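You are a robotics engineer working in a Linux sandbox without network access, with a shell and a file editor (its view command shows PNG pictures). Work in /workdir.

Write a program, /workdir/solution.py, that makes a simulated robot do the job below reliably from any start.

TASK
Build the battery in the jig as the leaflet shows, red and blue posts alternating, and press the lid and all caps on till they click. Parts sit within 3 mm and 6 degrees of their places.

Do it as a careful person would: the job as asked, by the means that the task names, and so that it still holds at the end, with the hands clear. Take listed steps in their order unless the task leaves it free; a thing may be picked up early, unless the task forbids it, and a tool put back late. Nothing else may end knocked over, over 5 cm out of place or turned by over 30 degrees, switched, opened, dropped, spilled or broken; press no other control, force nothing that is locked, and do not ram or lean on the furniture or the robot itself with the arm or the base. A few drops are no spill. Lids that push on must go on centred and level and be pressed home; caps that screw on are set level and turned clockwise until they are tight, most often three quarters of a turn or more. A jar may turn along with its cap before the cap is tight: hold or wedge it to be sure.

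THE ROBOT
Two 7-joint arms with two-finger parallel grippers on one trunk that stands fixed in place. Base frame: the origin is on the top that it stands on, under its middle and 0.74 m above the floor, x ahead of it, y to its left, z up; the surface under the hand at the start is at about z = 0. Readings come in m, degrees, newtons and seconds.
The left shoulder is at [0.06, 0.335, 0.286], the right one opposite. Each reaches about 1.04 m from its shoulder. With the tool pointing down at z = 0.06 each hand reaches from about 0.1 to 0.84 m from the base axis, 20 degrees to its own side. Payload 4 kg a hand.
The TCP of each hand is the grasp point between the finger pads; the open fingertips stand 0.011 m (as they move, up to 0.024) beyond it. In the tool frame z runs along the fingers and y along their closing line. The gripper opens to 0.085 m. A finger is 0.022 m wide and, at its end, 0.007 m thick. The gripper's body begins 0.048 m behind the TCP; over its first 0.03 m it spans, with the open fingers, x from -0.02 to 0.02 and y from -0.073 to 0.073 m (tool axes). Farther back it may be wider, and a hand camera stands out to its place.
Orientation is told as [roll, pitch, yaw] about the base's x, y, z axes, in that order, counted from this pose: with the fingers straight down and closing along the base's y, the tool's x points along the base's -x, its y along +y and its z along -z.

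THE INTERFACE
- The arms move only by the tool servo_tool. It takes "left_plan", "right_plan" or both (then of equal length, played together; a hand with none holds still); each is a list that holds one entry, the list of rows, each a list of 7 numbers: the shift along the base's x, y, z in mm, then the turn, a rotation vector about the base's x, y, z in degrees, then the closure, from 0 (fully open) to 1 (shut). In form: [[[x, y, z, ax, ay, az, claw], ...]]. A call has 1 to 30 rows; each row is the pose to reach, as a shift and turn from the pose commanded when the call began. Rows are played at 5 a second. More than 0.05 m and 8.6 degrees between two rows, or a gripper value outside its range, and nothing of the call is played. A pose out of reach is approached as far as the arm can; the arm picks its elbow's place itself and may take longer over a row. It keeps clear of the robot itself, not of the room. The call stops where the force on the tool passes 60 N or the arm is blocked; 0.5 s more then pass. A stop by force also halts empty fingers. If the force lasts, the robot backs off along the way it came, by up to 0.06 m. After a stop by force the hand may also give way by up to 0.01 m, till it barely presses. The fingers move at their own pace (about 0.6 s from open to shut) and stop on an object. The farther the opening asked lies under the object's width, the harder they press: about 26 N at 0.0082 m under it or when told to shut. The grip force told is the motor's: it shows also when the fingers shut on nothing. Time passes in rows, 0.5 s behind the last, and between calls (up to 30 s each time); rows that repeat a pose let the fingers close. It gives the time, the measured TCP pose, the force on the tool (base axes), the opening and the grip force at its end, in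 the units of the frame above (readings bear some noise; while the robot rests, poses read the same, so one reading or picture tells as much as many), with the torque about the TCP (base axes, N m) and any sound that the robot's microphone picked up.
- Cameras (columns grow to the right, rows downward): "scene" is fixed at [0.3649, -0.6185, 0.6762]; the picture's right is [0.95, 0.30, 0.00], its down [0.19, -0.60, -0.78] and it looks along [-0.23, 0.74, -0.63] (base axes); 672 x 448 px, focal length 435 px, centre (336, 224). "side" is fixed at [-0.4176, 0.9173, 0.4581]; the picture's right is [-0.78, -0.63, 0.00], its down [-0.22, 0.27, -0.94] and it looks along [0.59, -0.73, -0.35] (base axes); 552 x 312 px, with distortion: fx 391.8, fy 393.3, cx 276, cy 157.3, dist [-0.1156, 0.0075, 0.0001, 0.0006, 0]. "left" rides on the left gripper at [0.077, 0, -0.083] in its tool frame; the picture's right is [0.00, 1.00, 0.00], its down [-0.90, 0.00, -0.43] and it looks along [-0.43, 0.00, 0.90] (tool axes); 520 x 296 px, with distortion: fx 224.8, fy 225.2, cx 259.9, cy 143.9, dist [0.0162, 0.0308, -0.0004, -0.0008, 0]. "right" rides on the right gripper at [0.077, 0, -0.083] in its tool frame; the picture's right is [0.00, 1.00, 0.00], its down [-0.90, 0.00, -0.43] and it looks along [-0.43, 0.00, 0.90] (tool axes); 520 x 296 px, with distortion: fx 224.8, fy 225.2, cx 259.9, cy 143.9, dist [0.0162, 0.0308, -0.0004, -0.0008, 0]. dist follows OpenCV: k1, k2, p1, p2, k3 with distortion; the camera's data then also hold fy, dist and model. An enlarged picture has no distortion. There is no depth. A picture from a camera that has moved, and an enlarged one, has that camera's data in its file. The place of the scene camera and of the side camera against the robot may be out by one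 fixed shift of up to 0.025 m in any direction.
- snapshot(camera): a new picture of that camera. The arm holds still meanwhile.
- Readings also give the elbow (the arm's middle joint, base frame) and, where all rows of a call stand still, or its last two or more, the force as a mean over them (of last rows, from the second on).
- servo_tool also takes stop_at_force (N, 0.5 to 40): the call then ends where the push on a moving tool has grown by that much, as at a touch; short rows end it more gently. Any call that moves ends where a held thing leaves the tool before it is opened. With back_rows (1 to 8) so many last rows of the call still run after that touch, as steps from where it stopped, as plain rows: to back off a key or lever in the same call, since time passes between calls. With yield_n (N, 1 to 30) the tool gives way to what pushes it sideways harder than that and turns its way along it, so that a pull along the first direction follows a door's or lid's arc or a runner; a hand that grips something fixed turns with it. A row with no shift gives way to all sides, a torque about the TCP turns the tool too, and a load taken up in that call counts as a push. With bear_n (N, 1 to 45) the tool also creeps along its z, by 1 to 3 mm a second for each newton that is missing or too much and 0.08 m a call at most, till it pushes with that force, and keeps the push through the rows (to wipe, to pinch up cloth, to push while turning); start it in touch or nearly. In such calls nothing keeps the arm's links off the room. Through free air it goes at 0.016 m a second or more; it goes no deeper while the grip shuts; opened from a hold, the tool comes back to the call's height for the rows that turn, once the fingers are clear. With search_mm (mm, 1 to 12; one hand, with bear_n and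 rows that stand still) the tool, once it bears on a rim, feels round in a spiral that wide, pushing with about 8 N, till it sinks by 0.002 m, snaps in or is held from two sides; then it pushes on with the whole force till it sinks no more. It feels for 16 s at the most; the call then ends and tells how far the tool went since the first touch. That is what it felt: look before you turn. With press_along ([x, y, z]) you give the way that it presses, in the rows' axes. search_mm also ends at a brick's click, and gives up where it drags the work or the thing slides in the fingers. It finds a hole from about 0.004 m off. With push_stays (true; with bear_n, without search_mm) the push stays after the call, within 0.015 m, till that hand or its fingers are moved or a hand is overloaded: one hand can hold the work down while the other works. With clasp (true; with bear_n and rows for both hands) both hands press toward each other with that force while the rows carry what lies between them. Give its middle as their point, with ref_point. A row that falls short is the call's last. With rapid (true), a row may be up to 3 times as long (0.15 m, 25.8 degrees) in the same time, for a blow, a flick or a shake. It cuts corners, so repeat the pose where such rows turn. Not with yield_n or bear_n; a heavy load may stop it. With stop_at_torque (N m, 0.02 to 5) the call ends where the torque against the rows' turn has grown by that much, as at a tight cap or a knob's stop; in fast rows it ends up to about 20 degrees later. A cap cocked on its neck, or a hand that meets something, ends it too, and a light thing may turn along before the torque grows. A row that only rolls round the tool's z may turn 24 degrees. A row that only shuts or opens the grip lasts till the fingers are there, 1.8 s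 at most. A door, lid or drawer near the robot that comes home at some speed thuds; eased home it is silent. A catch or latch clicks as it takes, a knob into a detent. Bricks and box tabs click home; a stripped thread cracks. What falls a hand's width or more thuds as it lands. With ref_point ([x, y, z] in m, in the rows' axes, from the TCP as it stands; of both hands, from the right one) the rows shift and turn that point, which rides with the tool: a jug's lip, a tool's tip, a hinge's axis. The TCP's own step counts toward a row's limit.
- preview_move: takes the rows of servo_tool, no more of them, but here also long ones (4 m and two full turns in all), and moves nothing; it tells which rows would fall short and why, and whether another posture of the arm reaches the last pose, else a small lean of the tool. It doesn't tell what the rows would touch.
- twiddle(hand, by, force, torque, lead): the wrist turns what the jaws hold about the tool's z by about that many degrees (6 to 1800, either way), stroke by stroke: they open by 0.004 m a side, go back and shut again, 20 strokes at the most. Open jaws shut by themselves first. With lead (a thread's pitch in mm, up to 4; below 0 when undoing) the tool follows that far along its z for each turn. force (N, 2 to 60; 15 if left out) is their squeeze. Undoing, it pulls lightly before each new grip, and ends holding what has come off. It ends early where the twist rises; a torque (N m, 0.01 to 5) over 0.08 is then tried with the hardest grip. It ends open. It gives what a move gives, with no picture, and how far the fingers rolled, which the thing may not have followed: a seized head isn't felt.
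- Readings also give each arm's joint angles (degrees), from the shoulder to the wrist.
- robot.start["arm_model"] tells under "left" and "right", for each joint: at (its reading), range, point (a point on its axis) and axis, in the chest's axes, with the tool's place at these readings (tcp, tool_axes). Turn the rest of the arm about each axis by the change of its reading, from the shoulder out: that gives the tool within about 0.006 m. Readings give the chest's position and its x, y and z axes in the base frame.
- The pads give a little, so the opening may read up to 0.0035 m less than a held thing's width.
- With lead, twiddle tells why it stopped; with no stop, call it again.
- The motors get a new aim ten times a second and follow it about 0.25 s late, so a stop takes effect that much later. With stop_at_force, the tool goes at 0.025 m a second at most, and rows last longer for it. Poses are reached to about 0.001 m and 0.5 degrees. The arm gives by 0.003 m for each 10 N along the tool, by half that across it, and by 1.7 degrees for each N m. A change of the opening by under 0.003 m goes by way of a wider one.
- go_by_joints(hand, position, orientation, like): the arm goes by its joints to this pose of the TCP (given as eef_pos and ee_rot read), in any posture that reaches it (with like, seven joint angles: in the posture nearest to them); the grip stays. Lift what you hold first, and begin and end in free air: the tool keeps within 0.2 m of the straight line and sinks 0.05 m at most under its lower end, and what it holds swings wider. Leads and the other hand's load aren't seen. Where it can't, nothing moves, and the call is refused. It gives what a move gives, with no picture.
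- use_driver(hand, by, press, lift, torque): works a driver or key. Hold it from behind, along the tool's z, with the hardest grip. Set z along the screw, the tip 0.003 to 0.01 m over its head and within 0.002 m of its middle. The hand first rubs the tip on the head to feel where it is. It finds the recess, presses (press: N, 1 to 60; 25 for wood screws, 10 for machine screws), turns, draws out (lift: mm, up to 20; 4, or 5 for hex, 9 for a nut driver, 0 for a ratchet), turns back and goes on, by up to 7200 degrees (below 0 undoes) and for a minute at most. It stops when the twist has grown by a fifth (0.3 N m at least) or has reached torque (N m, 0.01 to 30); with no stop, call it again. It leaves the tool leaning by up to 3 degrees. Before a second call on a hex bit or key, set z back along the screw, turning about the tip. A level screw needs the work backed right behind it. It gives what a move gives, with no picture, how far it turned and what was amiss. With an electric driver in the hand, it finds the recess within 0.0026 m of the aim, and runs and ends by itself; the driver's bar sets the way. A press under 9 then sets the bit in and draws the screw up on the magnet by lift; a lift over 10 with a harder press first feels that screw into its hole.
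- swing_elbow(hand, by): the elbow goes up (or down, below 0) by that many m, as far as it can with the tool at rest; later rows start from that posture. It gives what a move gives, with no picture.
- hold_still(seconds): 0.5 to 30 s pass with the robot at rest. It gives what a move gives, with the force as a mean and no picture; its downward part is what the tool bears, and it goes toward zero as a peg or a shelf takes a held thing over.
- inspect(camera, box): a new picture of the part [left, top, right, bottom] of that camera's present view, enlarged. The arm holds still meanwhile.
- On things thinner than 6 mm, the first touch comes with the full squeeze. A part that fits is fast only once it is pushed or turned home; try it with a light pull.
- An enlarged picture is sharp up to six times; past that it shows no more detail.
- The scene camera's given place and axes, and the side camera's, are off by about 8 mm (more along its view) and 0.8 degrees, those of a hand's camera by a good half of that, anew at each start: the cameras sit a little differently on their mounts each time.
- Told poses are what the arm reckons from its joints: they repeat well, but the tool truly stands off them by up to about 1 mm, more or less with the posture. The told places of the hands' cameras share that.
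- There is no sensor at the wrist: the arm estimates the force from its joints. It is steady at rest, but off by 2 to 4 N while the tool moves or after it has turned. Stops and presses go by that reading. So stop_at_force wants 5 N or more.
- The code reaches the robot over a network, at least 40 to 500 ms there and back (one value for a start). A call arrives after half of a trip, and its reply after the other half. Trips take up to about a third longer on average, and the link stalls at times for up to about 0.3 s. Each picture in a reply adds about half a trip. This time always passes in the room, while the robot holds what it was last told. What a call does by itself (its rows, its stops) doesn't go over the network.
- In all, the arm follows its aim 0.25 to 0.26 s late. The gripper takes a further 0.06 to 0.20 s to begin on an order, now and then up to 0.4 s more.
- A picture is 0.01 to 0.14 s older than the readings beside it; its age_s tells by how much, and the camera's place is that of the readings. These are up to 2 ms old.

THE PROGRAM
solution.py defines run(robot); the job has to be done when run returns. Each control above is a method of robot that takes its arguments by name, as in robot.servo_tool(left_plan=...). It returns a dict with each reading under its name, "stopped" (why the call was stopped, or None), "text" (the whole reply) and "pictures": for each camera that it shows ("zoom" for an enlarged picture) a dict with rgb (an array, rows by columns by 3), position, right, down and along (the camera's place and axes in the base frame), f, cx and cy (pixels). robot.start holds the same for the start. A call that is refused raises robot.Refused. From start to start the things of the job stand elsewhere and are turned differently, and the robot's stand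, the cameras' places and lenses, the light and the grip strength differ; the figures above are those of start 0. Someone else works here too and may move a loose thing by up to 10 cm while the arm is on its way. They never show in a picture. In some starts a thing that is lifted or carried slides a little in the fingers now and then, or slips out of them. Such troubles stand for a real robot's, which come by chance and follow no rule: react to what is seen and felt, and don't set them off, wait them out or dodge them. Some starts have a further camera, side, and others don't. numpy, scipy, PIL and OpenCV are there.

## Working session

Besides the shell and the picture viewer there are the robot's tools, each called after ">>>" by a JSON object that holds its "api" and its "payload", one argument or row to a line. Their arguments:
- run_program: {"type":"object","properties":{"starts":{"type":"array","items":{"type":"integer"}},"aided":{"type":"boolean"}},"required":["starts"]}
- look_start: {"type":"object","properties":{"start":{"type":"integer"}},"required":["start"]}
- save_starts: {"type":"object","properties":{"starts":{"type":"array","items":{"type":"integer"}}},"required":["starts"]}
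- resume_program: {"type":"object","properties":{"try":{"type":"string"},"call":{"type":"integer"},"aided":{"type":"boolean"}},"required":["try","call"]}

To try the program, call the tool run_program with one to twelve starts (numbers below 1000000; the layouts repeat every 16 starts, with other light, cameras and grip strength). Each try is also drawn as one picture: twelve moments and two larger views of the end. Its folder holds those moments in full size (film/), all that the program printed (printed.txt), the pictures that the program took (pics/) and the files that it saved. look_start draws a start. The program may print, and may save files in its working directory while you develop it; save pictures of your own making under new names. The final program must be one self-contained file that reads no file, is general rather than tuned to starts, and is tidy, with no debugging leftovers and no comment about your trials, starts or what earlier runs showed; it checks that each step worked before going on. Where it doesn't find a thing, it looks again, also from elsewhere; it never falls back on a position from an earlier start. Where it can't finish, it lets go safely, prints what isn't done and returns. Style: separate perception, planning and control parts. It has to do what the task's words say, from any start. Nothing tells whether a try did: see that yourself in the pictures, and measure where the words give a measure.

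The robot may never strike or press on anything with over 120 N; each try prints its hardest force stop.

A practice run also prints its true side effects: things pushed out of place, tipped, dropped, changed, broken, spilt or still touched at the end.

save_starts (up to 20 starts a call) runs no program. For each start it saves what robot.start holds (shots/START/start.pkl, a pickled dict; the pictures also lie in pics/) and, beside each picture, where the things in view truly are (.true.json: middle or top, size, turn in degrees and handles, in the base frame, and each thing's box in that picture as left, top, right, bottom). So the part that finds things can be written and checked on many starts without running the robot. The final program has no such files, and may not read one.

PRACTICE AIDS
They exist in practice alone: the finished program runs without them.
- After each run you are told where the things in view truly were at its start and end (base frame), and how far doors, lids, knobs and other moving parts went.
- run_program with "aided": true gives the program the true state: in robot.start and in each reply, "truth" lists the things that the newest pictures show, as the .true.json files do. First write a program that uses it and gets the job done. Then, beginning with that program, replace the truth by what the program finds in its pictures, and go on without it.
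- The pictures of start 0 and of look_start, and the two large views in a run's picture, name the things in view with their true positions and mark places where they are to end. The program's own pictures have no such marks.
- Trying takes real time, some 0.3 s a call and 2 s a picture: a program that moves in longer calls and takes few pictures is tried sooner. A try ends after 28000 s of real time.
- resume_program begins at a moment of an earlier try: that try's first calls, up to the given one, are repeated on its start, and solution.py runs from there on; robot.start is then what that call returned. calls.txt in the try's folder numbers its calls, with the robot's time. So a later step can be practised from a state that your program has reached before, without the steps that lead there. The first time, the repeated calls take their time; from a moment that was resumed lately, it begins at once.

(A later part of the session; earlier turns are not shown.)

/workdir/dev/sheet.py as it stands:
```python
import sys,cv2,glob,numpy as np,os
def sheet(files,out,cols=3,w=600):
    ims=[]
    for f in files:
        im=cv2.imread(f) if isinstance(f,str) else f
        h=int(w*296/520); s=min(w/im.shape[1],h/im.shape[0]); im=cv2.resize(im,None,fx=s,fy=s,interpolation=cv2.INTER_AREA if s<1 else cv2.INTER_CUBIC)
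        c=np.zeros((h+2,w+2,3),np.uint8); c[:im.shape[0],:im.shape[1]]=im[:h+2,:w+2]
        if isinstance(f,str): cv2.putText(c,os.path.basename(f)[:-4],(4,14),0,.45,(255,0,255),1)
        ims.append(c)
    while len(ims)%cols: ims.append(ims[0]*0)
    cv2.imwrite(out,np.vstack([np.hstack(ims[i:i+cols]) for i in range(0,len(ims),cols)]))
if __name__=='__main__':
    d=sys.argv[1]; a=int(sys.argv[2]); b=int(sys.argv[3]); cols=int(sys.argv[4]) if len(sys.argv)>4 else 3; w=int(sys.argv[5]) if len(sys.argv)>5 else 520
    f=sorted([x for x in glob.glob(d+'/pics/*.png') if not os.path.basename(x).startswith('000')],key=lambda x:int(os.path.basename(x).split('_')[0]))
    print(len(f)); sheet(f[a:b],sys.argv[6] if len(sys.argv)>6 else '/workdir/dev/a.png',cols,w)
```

View /workdir/dev/a.png

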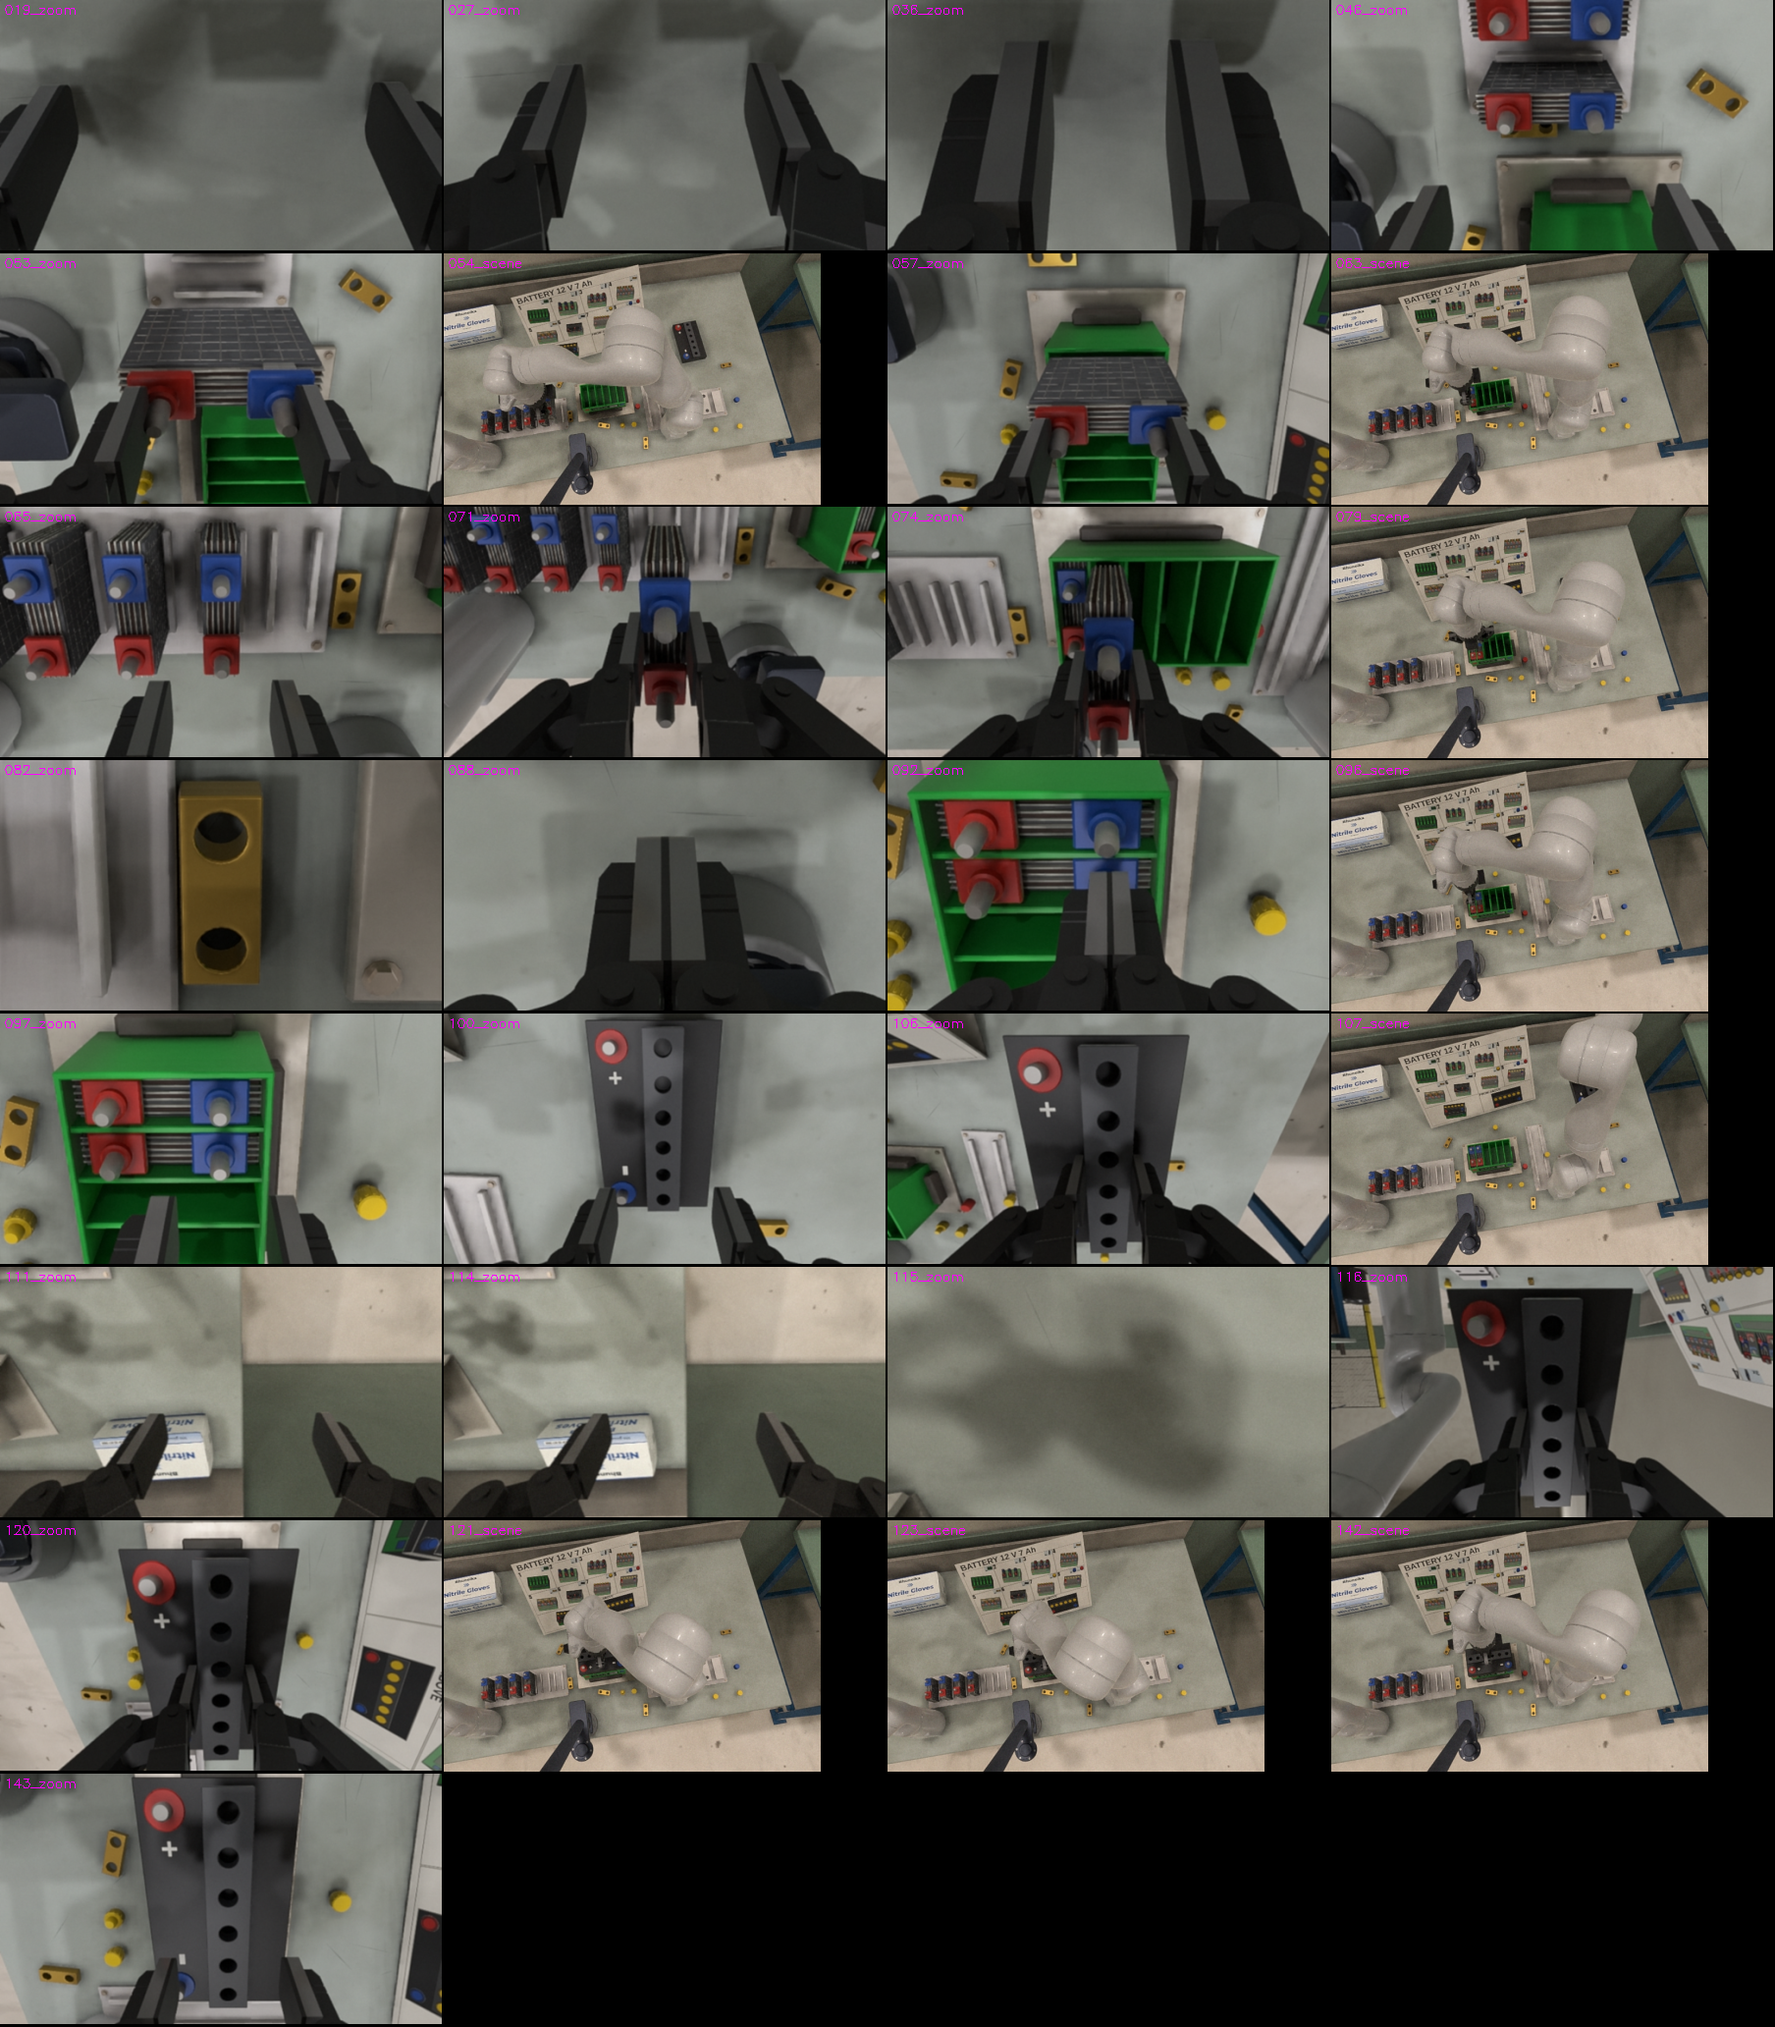

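```bash
cd /workdir && ls && ls dev src runs && cat src/a_geometry.py
```

```text
dev
pics
runs
shots
solution.py
src
start0
dev:
__pycache__
a.png
b.png
c.png
fit0.py
he004.pkl
he006.pkl
k0.py
lg.sh
m1.py
m2.py
m3.py
scenes0.png
scenes1.png
scenes2.png
scenes3.png
sheet.py
t1.py
xlib.py

runs:
002_start2
003_start2
004_start11
005_start1
005_start10
005_start12
005_start13
005_start3
005_start5
005_start7
005_start9
006_start2
007_start3
008_start3

src:
a_geometry.py
"""Builds the battery of the leaflet: plate groups, cell links, lid, vent caps and terminal caps.

The file has six parts: geometry, the models of the things, perception, planning, control and the job.
Lengths are in metres, angles in degrees, and poses are 4 x 4 matrices in the base frame.
"""
import itertools
from dataclasses import dataclass, field

import cv2
import numpy as np
from scipy.spatial import ConvexHull
from scipy.spatial.transform import Rotation

# ======================================================================================================
# Geometry
# ======================================================================================================

MM = 1e-3
UP = np.array([0.0, 0.0, 1.0])
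CORNERS = np.array(list(itertools.product((-1.0, 1.0), repeat=3)))


def norm(v):
    return np.linalg.norm(v, axis=-1)


def unit(v):
    v = np.asarray(v, float)
    return v / np.maximum(norm(v), 1e-12)[..., None]


def wrap(degrees):
    return (degrees + 180.0) % 360.0 - 180.0


def frame(position=(0, 0, 0), rotation=None):
    position = np.asarray(position, float)
    rotation = np.eye(3) if rotation is None else np.asarray(rotation, float)
    pose = np.zeros(np.broadcast_shapes(position.shape[:-1], rotation.shape[:-2]) + (4, 4))
    pose[..., :3, :3], pose[..., :3, 3], pose[..., 3, 3] = rotation, position, 1.0
    return pose


def shift(x=0.0, y=0.0, z=0.0):
    return frame(np.stack(np.broadcast_arrays(x, y, z), -1))


def turn(axis, degrees):
    """The pose, or poses, turned about 'x', 'y' or 'z'."""
    angle = np.radians(np.asarray(degrees, float))
    i, j = {'x': (1, 2), 'y': (2, 0), 'z': (0, 1)}[axis]
    pose = np.tile(np.eye(4), angle.shape + (1, 1))
    pose[..., i, i] = pose[..., j, j] = np.cos(angle)
    pose[..., j, i] = np.sin(angle)
    pose[..., i, j] = -pose[..., j, i]
    return pose


def inverse(pose):
    back = np.swapaxes(pose[..., :3, :3], -1, -2)
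    return frame(-(back @ pose[..., :3, 3:])[..., 0], back)


def apply(pose, points):
    return np.asarray(points, float) @ pose[:3, :3].T + pose[:3, 3]


def motion(step):
    """The pose for a shift and a rotation vector in radians."""
    return frame(step[:3], cv2.Rodrigues(np.array(step[3:6], float))[0])


def step_of(pose):
    return np.r_[pose[:3, 3], Rotation.from_matrix(pose[:3, :3]).as_rotvec()]


def moved(pose, by):
    return frame(by) @ pose


def angle_between(a, b):
    return np.degrees(np.arccos(np.clip((unit(a) * unit(b)).sum(-1), -1, 1)))


def turn_between(a, b):
    trace = (a[..., :3, :3] * b[..., :3, :3]).sum((-1, -2))
    return np.degrees(np.arccos(np.clip((trace - 1) / 2, -1, 1)))


def distance(a, b):
    return norm(a[..., :3, 3] - b[..., :3, 3])


def heading(pose):
    return np.degrees(np.arctan2(pose[1, 0], pose[0, 0]))


def level(position, yaw):
    return moved(turn('z', yaw), position)


def pointing(z, towards_x):
    """Rotations whose z is given and whose x is nearest to the other vector."""
    z = unit(z)
    y = unit(np.cross(z, towards_x))
    return np.stack(np.broadcast_arrays(np.cross(y, z), y, z), -1)


def between(a, b, shares):
    """Poses on the straight way from a to b."""
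    shares = np.asarray(shares, float)[:, None]
    whole = Rotation.from_matrix(b[:3, :3] @ a[:3, :3].T).as_rotvec()
    return frame(a[:3, 3] + shares * (b[:3, 3] - a[:3, 3]),
                 Rotation.from_rotvec(shares * whole).as_matrix() @ a[:3, :3])


class Solid:
    """A convex piece of a thing, with sample points along its edges."""

    def __init__(self, vertices, tint=None, spacing=1.5 * MM, creases=True):
        hull = ConvexHull(vertices)
        self.vertices, self.tint = np.asarray(vertices)[hull.vertices], tint
        self.planes = np.unique(hull.equations.round(7), axis=0)
        rows = []
        for face, neighbours in enumerate(hull.neighbors):
            for k, other in enumerate(neighbours):
                first, second = hull.equations[face, :3], hull.equations[other, :3]
                if other < face or first @ second > 0.99999 or spacing is None:
                    continue
                a, b = hull.points[np.delete(hull.simplices[face], k)]
                count = max(1, round(norm(b - a) / spacing))
                sharp = creases and first @ second < 0.75
                rows += [np.r_[a + (b - a) * (i + 0.5) / count, unit(b - a), first, second, sharp]
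                         for i in range(count)]
        self.samples = np.array(rows).reshape(-1, 13)

    def crossing(self, points, eye, grow=0.0):
        """Where the lines from the points (at 0) to the eye (at 1) enter and leave the solid."""
        normals = self.planes[:, :3].T
        room = grow - self.planes[:, 3] - points @ normals
        rate = (eye - points) @ normals
        at = room / np.where(np.abs(rate) < 1e-12, 1e-12, rate)
        return np.where(rate <= -1e-12, at, -np.inf).max(1), np.where(rate > -1e-12, at, np.inf).min(1)


def block(x, y, z, **looks):
    """A box from its extents in mm."""
    return Solid(np.array(list(itertools.product(x, y, z))) * MM, **looks)


def lathe(profile, x=0.0, y=0.0, sides=32, **looks):
    """A turned piece from its (radius, height) pairs in mm."""
    angles = np.arange(sides) * 2 * np.pi / sides
    swell = 2 / (1 + np.cos(np.pi / sides))
    return Solid(np.array([(x + swell * r * np.cos(a), y + swell * r * np.sin(a), z)
                           for r, z in profile for a in angles]) * MM, **looks)


def rim(x, y, z, radius, facing=1.0, count=24):
    """Edge samples round the mouth of a hole (mm) in a level face."""
    angles = np.arange(count) * 2 * np.pi / count
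    c, s, zero = np.cos(angles), np.sin(angles), np.zeros(count)
    normal = np.c_[zero, zero, zero + facing]
    return np.c_[np.c_[x + radius * c, y + radius * s, z + zero] * MM, -s, c, zero, normal, normal, zero + 1]


class Shape:
    """How a thing looks: convex solids and the rims of its holes."""

    def __init__(self, solids, rims=()):
        self.solids = solids
        pieces = [solid.samples for solid in solids] + list(rims)
        self.samples = np.vstack(pieces)
        self.owner = np.repeat(np.arange(len(pieces)), [len(piece) for piece in pieces])
        self.tints = np.array([solid.tint or '' for solid in solids] + [''] * len(rims))
        self.vertices = np.vstack([solid.vertices for solid in solids])
        self.middle = (self.vertices.min(0) + self.vertices.max(0)) / 2
        self.radius = norm(self.vertices - self.middle).max()

    def edges(self, eye):
        """Edge points seen from the eye, their outward directions, and the colour that ends at each."""
        s = self.samples
        sight = unit(eye - s[:, :3])
        first, second = (s[:, 6:9] * sight).sum(1), (s[:, 9:12] * sight).sum(1)
        outline = first * second < 0
        shown = outline | ((np.minimum(first, second) > 0.12) & (s[:, 12] > 0))
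        s, sight, owner, outline = s[shown], sight[shown], self.owner[shown], outline[shown]
        outward = unit(np.cross(s[:, 3:6], sight))
        outward *= np.where((outward * (s[:, 6:9] + s[:, 9:12])).sum(1) < 0, -1, 1)[:, None]
        tints, seen = np.where(outline, self.tints[owner], ''), np.ones(len(s), bool)
        beside = s[:, :3] + 0.1 * MM * outward + 0.5 * MM * sight
        for k, solid in enumerate(self.solids):
            enter, leave = solid.crossing(beside, eye)
            met = (enter < leave) & (owner != k)
            seen &= ~(met & (leave > 0))
            tints[met & (tints == solid.tint)] = ''
        return s[seen, :3], outward[seen], tints[seen]

    def hides(self, pose, points, eye, grow=0.0):
        """Which of the points this shape hides from the eye."""
        back = inverse(pose)
        points, eye = apply(back, points), apply(back, eye)
        ways = eye - points
        share = np.clip(((self.middle - points) * ways).sum(1) / (ways ** 2).sum(1), 0, 1)
        hidden = np.zeros(len(points), bool)
        if (norm(points + share[:, None] * ways - self.middle) < self.radius + grow).any():
            for solid in self.solids:
                enter, leave = solid.crossing(points, eye, grow)
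                hidden |= (enter < leave) & (leave * norm(ways) > 3 * grow + MM) & (enter < 1)
        return hidden
```

```bash
cd /workdir && cat dev/xlib.py && cat dev/fit0.py && cat solution.py
```

```text
import numpy as np, time, pickle, cv2
from scipy.spatial.transform import Rotation as Rot
np.set_printoptions(precision=4,suppress=True,linewidth=170)
DOWN=np.diag([-1.,1,-1])
def Rz(a): return Rot.from_euler('z',a,degrees=True).as_matrix()
def Ry(a): return Rot.from_euler('y',a,degrees=True).as_matrix()
def Rx(a): return Rot.from_euler('x',a,degrees=True).as_matrix()
def rpy2R(r): return Rot.from_euler('xyz',r,degrees=True).as_matrix()@DOWN
def R2rpy(R): return Rot.from_matrix(R@DOWN).as_euler('xyz',degrees=True)
def wrap(a): return (a+180)%360-180
class Kin:
    def __init__(s,side):
        m=1 if side=='left' else -1
        s.S=np.array([.06,.33*m,.2858]); s.a=.0118*m; s.b=-.0131*m; s.L1=.4208; s.L2=.3143; s.L3=.3095
        s.sg=np.array([-m,1,m,1,m,1,m])
        s.lo=np.array([-175,-126,-175,2,-175,-117,-175]); s.hi=np.array([175,126,175,145,175,117,175])
    def fk(s,q):
        t=np.array(q)*s.sg
        R=Rz(t[0])@Ry(t[1]); p=s.S+R@[0,s.a,s.L1]
        R=R@Rz(t[2])@Ry(t[3]); p=p+R@[0,s.b,s.L2]
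        R=R@Rz(t[4])@Ry(t[5])@Rz(t[6]+180); return p+R[:,2]*s.L3,R
    def ik(s,p,R,q3=0):
        W=p-R[:,2]*s.L3-s.S; t3=np.radians(q3*s.sg[2]); c3,s3=np.cos(t3),np.sin(t3)
        A=2*s.L1*s.L2;B=2*s.a*s3*s.L2;C=W@W-(s.L1**2+s.L2**2+s.a**2+s.b**2+2*s.a*s.b*c3)
        if abs(C)>np.hypot(A,B): return []
        t4=np.arctan2(B,A)+np.arccos(C/np.hypot(A,B)); c4,s4=np.cos(t4),np.sin(t4)
        v=np.array([c3*s.L2*s4-s3*s.b,s.a+s3*s.L2*s4+c3*s.b,s.L1+s.L2*c4])
        r2=W[0]**2+W[1]**2-v[1]**2
        if r2<0: return []
        rx=np.sqrt(r2); t2=np.arctan2(rx,W[2])-np.arctan2(v[0],v[2]); t1=np.arctan2(W[1],W[0])-np.arctan2(v[1],rx)
        t=np.degrees([t1,t2,t3,t4]); M=(Rz(t[0])@Ry(t[1])@Rz(t[2])@Ry(t[3])).T@R@Rz(180)
        e=Rot.from_matrix(M).as_euler('ZYZ',degrees=True); out=[]
        for w in (e,[e[0]+180,-e[1],e[2]+180]):
            q=wrap(np.r_[t,w]*s.sg)
            if (q>s.lo).all() and (q<s.hi).all(): out.append(q)
        return out
class Hand:
    def __init__(s,bot,side):
        s.bot=bot;s.side=side;s.kin=Kin(side);s.claw=0. if bot.r[side+'_grip_width']>0.083 else (1. if bot.r[side+'_grasp_force']>5 else 1-bot.r[side+'_grip_width']/.085);s.sync()
    def sync(s): s.cp,s.cR=s.p,s.R
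    p=property(lambda s:np.array(s.bot.r[s.side+'_eef_pos']))
    R=property(lambda s:rpy2R(s.bot.r[s.side+'_ee_rot']))
    q=property(lambda s:np.array(s.bot.r[s.side+'_joint angles']))
    F=property(lambda s:np.array(s.bot.r[s.side+'_ft_force']))
    w=property(lambda s:s.bot.r[s.side+'_grip_width'])
    def rep(s,tag,dt):
        r=s.bot.r
        extra=[l for l in r['text'].split('\n') if not l.startswith(('left_','right_','chest','time','left joints','right joints'))]
        print(f"{tag} {s.side} t={r['time']} rt={dt:.1f} p={s.p} e={np.round((s.p-s.cp)*1e3,1)} er={np.round(np.degrees(Rot.from_matrix(s.R@s.cR.T).as_rotvec()),2)} q={s.q} F={s.F} w={s.w} g={r[s.side+'_grasp_force']} {r['stopped']} {extra}")
    def move(s,p=None,R=None,claw=None,step=.04,rstep=8,hold=0,**kw):
        p=s.cp if p is None else np.array(p,float); R=s.cR if R is None else R
        if claw is not None: s.claw=claw
        d=p-s.cp; rv=np.degrees(Rot.from_matrix(R@s.cR.T).as_rotvec())
        n=int(max(1,np.ceil(np.linalg.norm(d)/step),np.ceil(np.linalg.norm(rv)/rstep)))
        rows=[[*map(float,d*1e3*i/n),*map(float,rv*i/n),float(s.claw)] for i in range(1,n+1)]
        rows+=[rows[-1]]*hold
        t=time.time()
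        s.bot.r=s.bot.robot.servo_tool(**{s.side+'_plan':[rows]},**kw)
        s.cp,s.cR=p,R; s.rep('move',time.time()-t)
        if s.bot.r['stopped'] or 'bear_n' in kw: s.sync()
        return s.bot.r
    def joints(s,q):
        p,R=s.kin.fk(q); t=time.time()
        try: s.bot.r=s.bot.robot.go_by_joints(hand=s.side,position=p.tolist(),orientation=R2rpy(R).tolist(),like=list(map(float,q)))
        except s.bot.robot.Refused as e:
            print('REFUSED',e,q); return False
        s.cp,s.cR=p,R; s.rep('joints',time.time()-t); print('   dq',np.round(s.q-q,1),'fkerr',np.round((s.kin.fk(s.q)[0]-s.p)*1e3,1)); return True
    def go(s,p,R):
        c=[q for q3 in (0,20,-20,40,-40) for q in s.kin.ik(np.array(p,float),R,q3) if (q>s.kin.lo+3).all() and (q<s.kin.hi-3).all()]
        if not c: print('no ik',p); return False
        return s.joints(min(c,key=lambda q:abs(q[2])+(q[5]<0)*100))
    def zoom(s,P,rad,cam=None):
        pc=np.array([.077,0,-.083]); Rc=np.array([[0,1,0],[-.9025,0,-.4307],[-.4307,0,.9025]])
        c=Rc@(s.R.T@(np.array(P)-s.p)-pc); u=260+225*c[0]/c[2]; v=144+225*c[1]/c[2]; h=max(25,225*rad/c[2]); h=min(h,147)
        u=np.clip(u,h*1.756,520-h*1.756); v=np.clip(v,h,296-h)
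        return s.bot.shot(s.side,[u-h*1.756,v-h,u+h*1.756,v+h])
def look_pose(T,dist,yaw,pitch=0,off=0):
    """tool pose whose camera axis (raised by off deg) passes through T"""
    R=Rz(yaw)@Ry(pitch)@DOWN
    a=np.radians(25.5-off); al=R@[-np.sin(a),0,np.cos(a)]
    return np.array(T)-al*dist-R@[.077,0,-.083],R
class Bot:
    def __init__(s,robot):
        s.robot=robot;s.r=robot.start;s.L=Hand(s,'left');s.R=Hand(s,'right');s.pics=[];s.tag=''
    def shot(s,cam,box=None):
        if box is None: p=s.robot.snapshot(camera=cam)['pictures'][cam]
        else: p=s.robot.inspect(camera=cam,box=[int(round(b)) for b in box])['pictures']['zoom']
        p=dict(p,cam=cam,tag=s.tag,read={k:v for k,v in s.r.items() if k not in('pictures','text')})
        s.pics.append(p); return p
    def save(s): pickle.dump(s.pics,open('pics.pkl','wb'))
# offline measuring tools
import sys; sys.path.insert(0,'/workdir/src'); sys.path.insert(0,'/workdir/dev')
from a_geometry import *
import pickle
from scipy.spatial import cKDTree
from scipy.optimize import least_squares
from sheet import sheet
np.set_printoptions(precision=4,suppress=True,linewidth=170)
HUES={'yellow':(46,19),'red':(2,16),'blue':(220,24),'green':(122,32)}
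class V:
    def __init__(s,p):
        s.p=p; s.cam=p.get('cam'); s.rgb=p['rgb']; s.f=p['f']; s.c=np.array([p['cx'],p['cy']])-.5
        u,_,vt=np.linalg.svd(np.c_[p['right'],p['down'],p['along']]); s.told=frame(p['position'],u@vt); s.pose=s.told
        s.img=cv2.GaussianBlur(s.rgb.astype(np.float32),(0,0),.7)
        h,sa,v=cv2.split(cv2.cvtColor(s.img,cv2.COLOR_RGB2HSV))
        s.tint={k:(sa*v/(v+10)*np.clip((w+5-abs(wrap(h-c)))/5,0,1)).astype(np.float32) for k,(c,w) in HUES.items()}
    def proj(s,X,pose=None):
        c=apply(inverse(s.pose if pose is None else pose),X); return c[...,:2]/c[...,2:]*s.f+s.c
    def ray(s,uv): return unit(np.r_[(np.array(uv)-s.c)/s.f,1]@s.pose[:3,:3].T)
    def onz(s,uv,z): d=s.ray(uv); o=s.pose[:3,3]; return o+d*(z-o[2])/d[2]
def tri(obs):
    A=np.zeros((3,3));b=np.zeros(3)
    for v,uv in obs:
        d=v.ray(uv);M=np.eye(3)-np.outer(d,d);A+=M;b+=M@v.pose[:3,3]
    X=np.linalg.solve(A,b); return X,[round(float(norm(v.proj(X)-uv)),1) for v,uv in obs]
def contour(shape,T,v,cam=None):
    cam=v.pose if cam is None else cam
    X,O,t=shape.edges(apply(inverse(T),cam[:3,3]))
    a=v.proj(apply(T,X),cam); tang=np.cross(O,unit(apply(inverse(T),cam[:3,3])-X))
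    d=unit(v.proj(apply(T,X+1e-4*tang),cam)-a); n=np.c_[d[:,1],-d[:,0]]
    n*=np.sign(((v.proj(apply(T,X+1e-4*O),cam)-a)*n).sum(1))[:,None]
    return a,n,t
def match(v,a,n,t,r):
    s=np.arange(-r-1,r+1.01,.5); g=(a[:,None]+s[None,:,None]*n[:,None]).astype(np.float32)
    H,W=v.img.shape[:2]; ok=(g[...,0].min(1)>1)&(g[...,0].max(1)<W-2)&(g[...,1].min(1)>1)&(g[...,1].max(1)<H-2)
    tg=np.c_[-n[:,1],n[:,0]].astype(np.float32)[:,None]
    pr=sum(cv2.remap(v.img,g+k*tg,None,cv2.INTER_CUBIC) for k in(-1,0,1))/3
    G=norm(pr[:,2:]-pr[:,:-2]); ss=s[1:-1]; sc=G/(G+15)
    for k in set(t)-{''}:
        m=t==k; gi=g[m][:,1:-1]; nn=n[m][:,None].astype(np.float32)
        d=cv2.remap(v.tint[k],gi-2.5*nn,None,cv2.INTER_LINEAR)-cv2.remap(v.tint[k],gi+2.5*nn,None,cv2.INTER_LINEAR)
        sc[m]*=np.clip(d/.35,0.0,1)
    pk=np.zeros_like(G,bool); pk[:,1:-1]=(G[:,1:-1]>=G[:,2:])&(G[:,1:-1]>G[:,:-2])
    sc=sc*pk; i=np.clip((sc*np.exp(-.5*(ss/(r*.7))**2)).argmax(1),1,len(ss)-2); j=np.arange(len(a))
    off=ss[i]+.25*(G[j,i-1]-G[j,i+1])/np.minimum(G[j,i-1]+G[j,i+1]-2*G[j,i],-1e-6)
    ok&=sc[j,i]>.25
    return (a+off[:,None]*n)[ok],n[ok],np.nonzero(ok)[0]
def overlay(v,items,scale=2):
    im=cv2.resize(v.rgb[...,::-1],None,fx=scale,fy=scale,interpolation=cv2.INTER_CUBIC)
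    for sh,T in items:
        a,n,t=contour(sh,T,v)
        for p,k in zip(a,t):
            if abs(p).max()<3000: cv2.circle(im,tuple(np.round(((p+.5)*scale-.5)*8).astype(int)),6,(255,0,255) if k else (255,255,0),-1,cv2.LINE_AA,3)
    return im
def measure(make,dims,T,views,free=(0,1,2,5),calib=False,ranges=(12,8,5,3,2,2),fixed=(),vs=.4,verbose=True):
    """fit pose, dims (dict, mm), per-view shifts and optionally the hand-eye corrections"""
    dims=dict(dims); cams=sorted({v.cam for v in views}) if calib else []
    base=[v.told if calib else v.pose for v in views]; he={c:step_of(inverse([v for v in views if v.cam==c][0].told)@[v for v in views if v.cam==c][0].pose) for c in cams}; off=np.zeros((len(views),3)); d0=dict(dims)
    for it,r in enumerate(ranges):
        names=[k for k in dims if k not in fixed]
        sh=make(**dims); shs=[make(**{**dims,k:dims[k]+.02}) for k in names]
        N=len(free)+len(names)+6*len(cams)+3*len(views); Js=[];rs=[]
        for vi,v in enumerate(views):
            campose=lambda h=None,o=off[vi]: moved(base[vi]@(motion(he[v.cam] if h is None else h) if calib else np.eye(4)),o)
            cam=campose(); a,n,t=contour(sh,T,v,cam); m,n,idx=match(v,a,n,t,r)
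            if len(idx)<3: continue
            X=sh.edges(apply(inverse(T),cam[:3,3]))[0][idx]; a=a[idx]; J=np.zeros((len(a),N)); dot=lambda b:((b-a)*n).sum(1)
            for c,k in enumerate(free):
                e=np.zeros(6);e[k]=1e-5; J[:,c]=dot(v.proj(apply(T@motion(e),X),cam))*100
            for c,s2 in enumerate(shs):
                X2=s2.samples[:,:3]; dd,ii=cKDTree(X2).query(X); J[:,len(free)+c]=np.clip(dot(v.proj(apply(T,X2[ii]),cam))/.02,-40,40)
            o=len(free)+len(names); W=apply(T,X)
            if calib:
                for k in range(6):
                    e=np.zeros(6);e[k]=1e-5; J[:,o+6*cams.index(v.cam)+k]=dot(v.proj(W,campose(he[v.cam]+e)))*100
            o+=6*len(cams)
            for k in range(3):
                e=np.zeros(3);e[k]=1e-5; J[:,o+3*vi+k]=dot(v.proj(W,campose(None,off[vi]+e)))*100
            Js.append(J);rs.append(dot(m))
        J=np.vstack(Js);res=np.concatenate(rs); x=np.zeros(N)
        pw=np.r_[np.full(len(free),1e-4),np.full(len(names),1/3.**2 if it else 100),np.tile([1/25]*3+[1/64]*3,len(cams)),np.full(3*len(views),1/vs**2)]*max(r,2)**2
        x0=np.r_[np.zeros(len(free)),[dims[k]-d0[k] for k in names],np.concatenate([he[c] for c in cams]+[[]])*1e3,off.ravel()*1e3]
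        for sg in np.geomspace(r,max(r/5,.5),8):
            w=1/(1+((res-J@x)/sg)**2)**2
            x=np.linalg.solve(J.T@(J*w[:,None])+np.diag(pw),J.T@(w*res)-pw*x0)
        e=np.zeros(6);e[list(free)]=x[:len(free)]*1e-3;T=T@motion(e);o=len(free)
        for c,k in enumerate(names): dims[k]+=x[o+c]
        o+=len(names)
        for c in cams: he[c]=he[c]+x[o:o+6]*1e-3;o+=6
        off+=x[o:].reshape(-1,3)*1e-3
    for vi,v in enumerate(views): v.pose=moved(base[vi]@(motion(he[v.cam]) if calib else np.eye(4)),off[vi])
    if verbose:
        print('n',len(res),'med',np.median(abs(res-J@x)).round(2),'pos',T[:3,3]*1e3,'yaw',heading(T).round(2),'z',T[:3,2],'off rms',(off.std(0)*1e3).round(2))
        print({k:round(float(x),2) for k,x in dims.items()},{c:(h*1e3).round(2).tolist() for c,h in he.items()})
    return T,dims,he,off
def load(run,he=None):
    vs=[V(p) for p in pickle.load(open(f'/workdir/runs/{run}/pics.pkl','rb'))]
    if he:
        for v in vs:
            if v.cam in he: v.pose=v.told@motion(he[v.cam])
    return vs
import sys; sys.path.insert(0,'/workdir/dev')
from xlib import *
def tip(w): return (-32.7+np.sqrt(57.05**2-(w*500-5.1)**2))*1e-3
def cl(w): return 1-w/.085
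def run(robot):
    sys.stdout=open('log.txt','w',buffering=1)
    b=Bot(robot); L,R=b.L,b.R
    def truth(name):
        r=robot.snapshot(camera='scene')
        print('TRUTH',[(t['centre'],t['yaw'],t['tilt'],t['foot_top_z']) for t in r.get('truth',{'things':[]})['things'] if t['name']==name] if isinstance(r.get('truth'),dict) else [(t['centre'],t['yaw'],t['tilt'],t['foot_top_z']) for t in r.get('truth',[]) if t['name']==name])
    def inhand(tag,rad,dz=.02): b.tag=tag; R.zoom(R.p+R.R[:,2]*dz,rad)
    def still(): b.r=robot.hold_still(seconds=.5); R.rep('still',0)
    C=np.array([.2,-.1,.084])
    L.go([.3,.55,.3],DOWN)
    b.tag='case'
    for yaw,pit,d in ((-20,20,.24),(-90,0,.22),(-179,-20,.2),(-179,10,.32),(110,0,.25)):
        if R.go(*look_pose(C,d,yaw,pit,8)): R.zoom(C,.085)
    O=Rz(-90)@DOWN
    R.go([.33,.2,.15],O)
    for w in (0.085,.05,.018):
        R.move([.33,.2,tip(w)+.006],claw=cl(w)); b.tag='fingers'; b.shot('right',[140,140,380,276] if w>.02 else [200,160,320,228])
        R.move([.33,.2,tip(w)-.006],step=.001,stop_at_force=5); still(); R.move(hold=1)
        R.move(R.cp+[0,0,.003]); R.move(R.cp+[0,0,.02])
    R.go([.17,.07,.17],O); R.move(claw=cl(.068)); inhand('pre',.06,.08)
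    R.move([.17,.07,.006+.074+tip(.0525)]); still(); R.move(claw=1,hold=1)
    R.move([.17,.07,.2]); still(); inhand('groupposts',.05,.04); truth('plate group')
    y=C[1]+2.5*.0246
    R.move([.2,y,.2]); R.move([.2,y,.084+.006+.074+tip(.0525)]); inhand('hover',.08,.08)
    R.move([.2,y,.009+.074+tip(.0525)],step=.005,stop_at_force=8); still()
    R.move(claw=cl(.064)); R.move([.2,y,.2]); truth('plate group')
    O2=Rz(-180)@DOWN
    R.move([.17,.118,.17],O2@Rz(-.01),claw=cl(.034)); inhand('pre',.06,.08)
    R.move([.17,.118,.006+.05+tip(.02)]); R.move(claw=1,hold=1); R.move([.17,.118,.2]); still(); inhand('groupplates',.06,.02)
    y=C[1]+1.5*.0246
    R.move([.2,y,.2]); R.move([.2,y,.084+.006+.05+tip(.02)]); inhand('hover',.08,.06)
    R.move([.2,y,.083+tip(.02)],step=.005,stop_at_force=8); R.move(claw=cl(.026)); R.move([.2,y,.2]); truth('plate group')
    # flipped link
    O=Rz(-179)@DOWN
    R.move([.154,.031,.2],O,claw=cl(.026)); R.move([.154,.031,.1]); b.tag='linkflip'; R.zoom([.154,.031,.005],.025)
    R.move([.154,.031,.002+tip(.016)],step=.005,stop_at_force=8); R.move(claw=1,hold=1); R.move([.154,.031,.17]); still(); inhand('linkhand',.025)
    O=Rz(-90)@DOWN; P=np.array([.2+.02225,C[1]+2*.0246,0])
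    R.move(P+[0,0,.17],O); R.move(P+[0,0,.105+tip(.016)]); inhand('hover',.04,.03)
    R.move(P+[0,0,.083+tip(.016)],step=.002,stop_at_force=8); R.move(claw=cl(.026)); R.move(P+[0,0,.17]); truth('cell link'); b.tag='placed'; R.zoom(P+[0,0,.09],.05)
    # lid
    Rl=Rz(-87); P=np.array([.371,-.459,0])+Rl@[.006,0,0]
    R.move([.35,-.25,.17]); R.move(P+[0,0,.15],Rz(-177)@DOWN,claw=cl(.045)); inhand('pre',.09,.1)
    R.move(P+[0,0,.028+tip(.027)]); R.move(claw=1,hold=1); R.move(P+[0,0,.2]); still(); inhand('lidhand',.08,.02); truth('battery lid')
    R.move([.35,-.2,.25],O); R.move([.3,-.05,.25],O@Ry(-75))
    L.go(*look_pose(R.p,.25,-90,-50,8)); b.tag='lidunder'; L.zoom(R.p+[0,.03,0],.09)
    L.go(*look_pose(R.p,.25,-115,-40,8)); L.zoom(R.p+[0,.03,0],.09); L.zoom(R.p+[-.03,.03,-.07],.03)
    inhand('lidhand',.08,.02)
    R.move([.3,-.1,.25],O); P=C+[.006,0,0]; R.move(P+[0,0,.11]); R.move(P+[0,0,.02+.028+tip(.027)]); inhand('hover',.1,.04); truth('battery lid')
    R.move(P+[0,0,-.02+.028+tip(.027)],step=.002,stop_at_force=8); truth('battery lid')
    for i in range(14):
        r=R.move(R.cp+[0,0,-.001])
        if R.F[2]>45: break
    R.move(R.p+[0,0,.0005]); R.move(claw=cl(.045)); R.move(R.cp+[0,0,.07]); truth('battery lid'); b.tag='lidon'; R.zoom(C,.09)
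    b.save()
```

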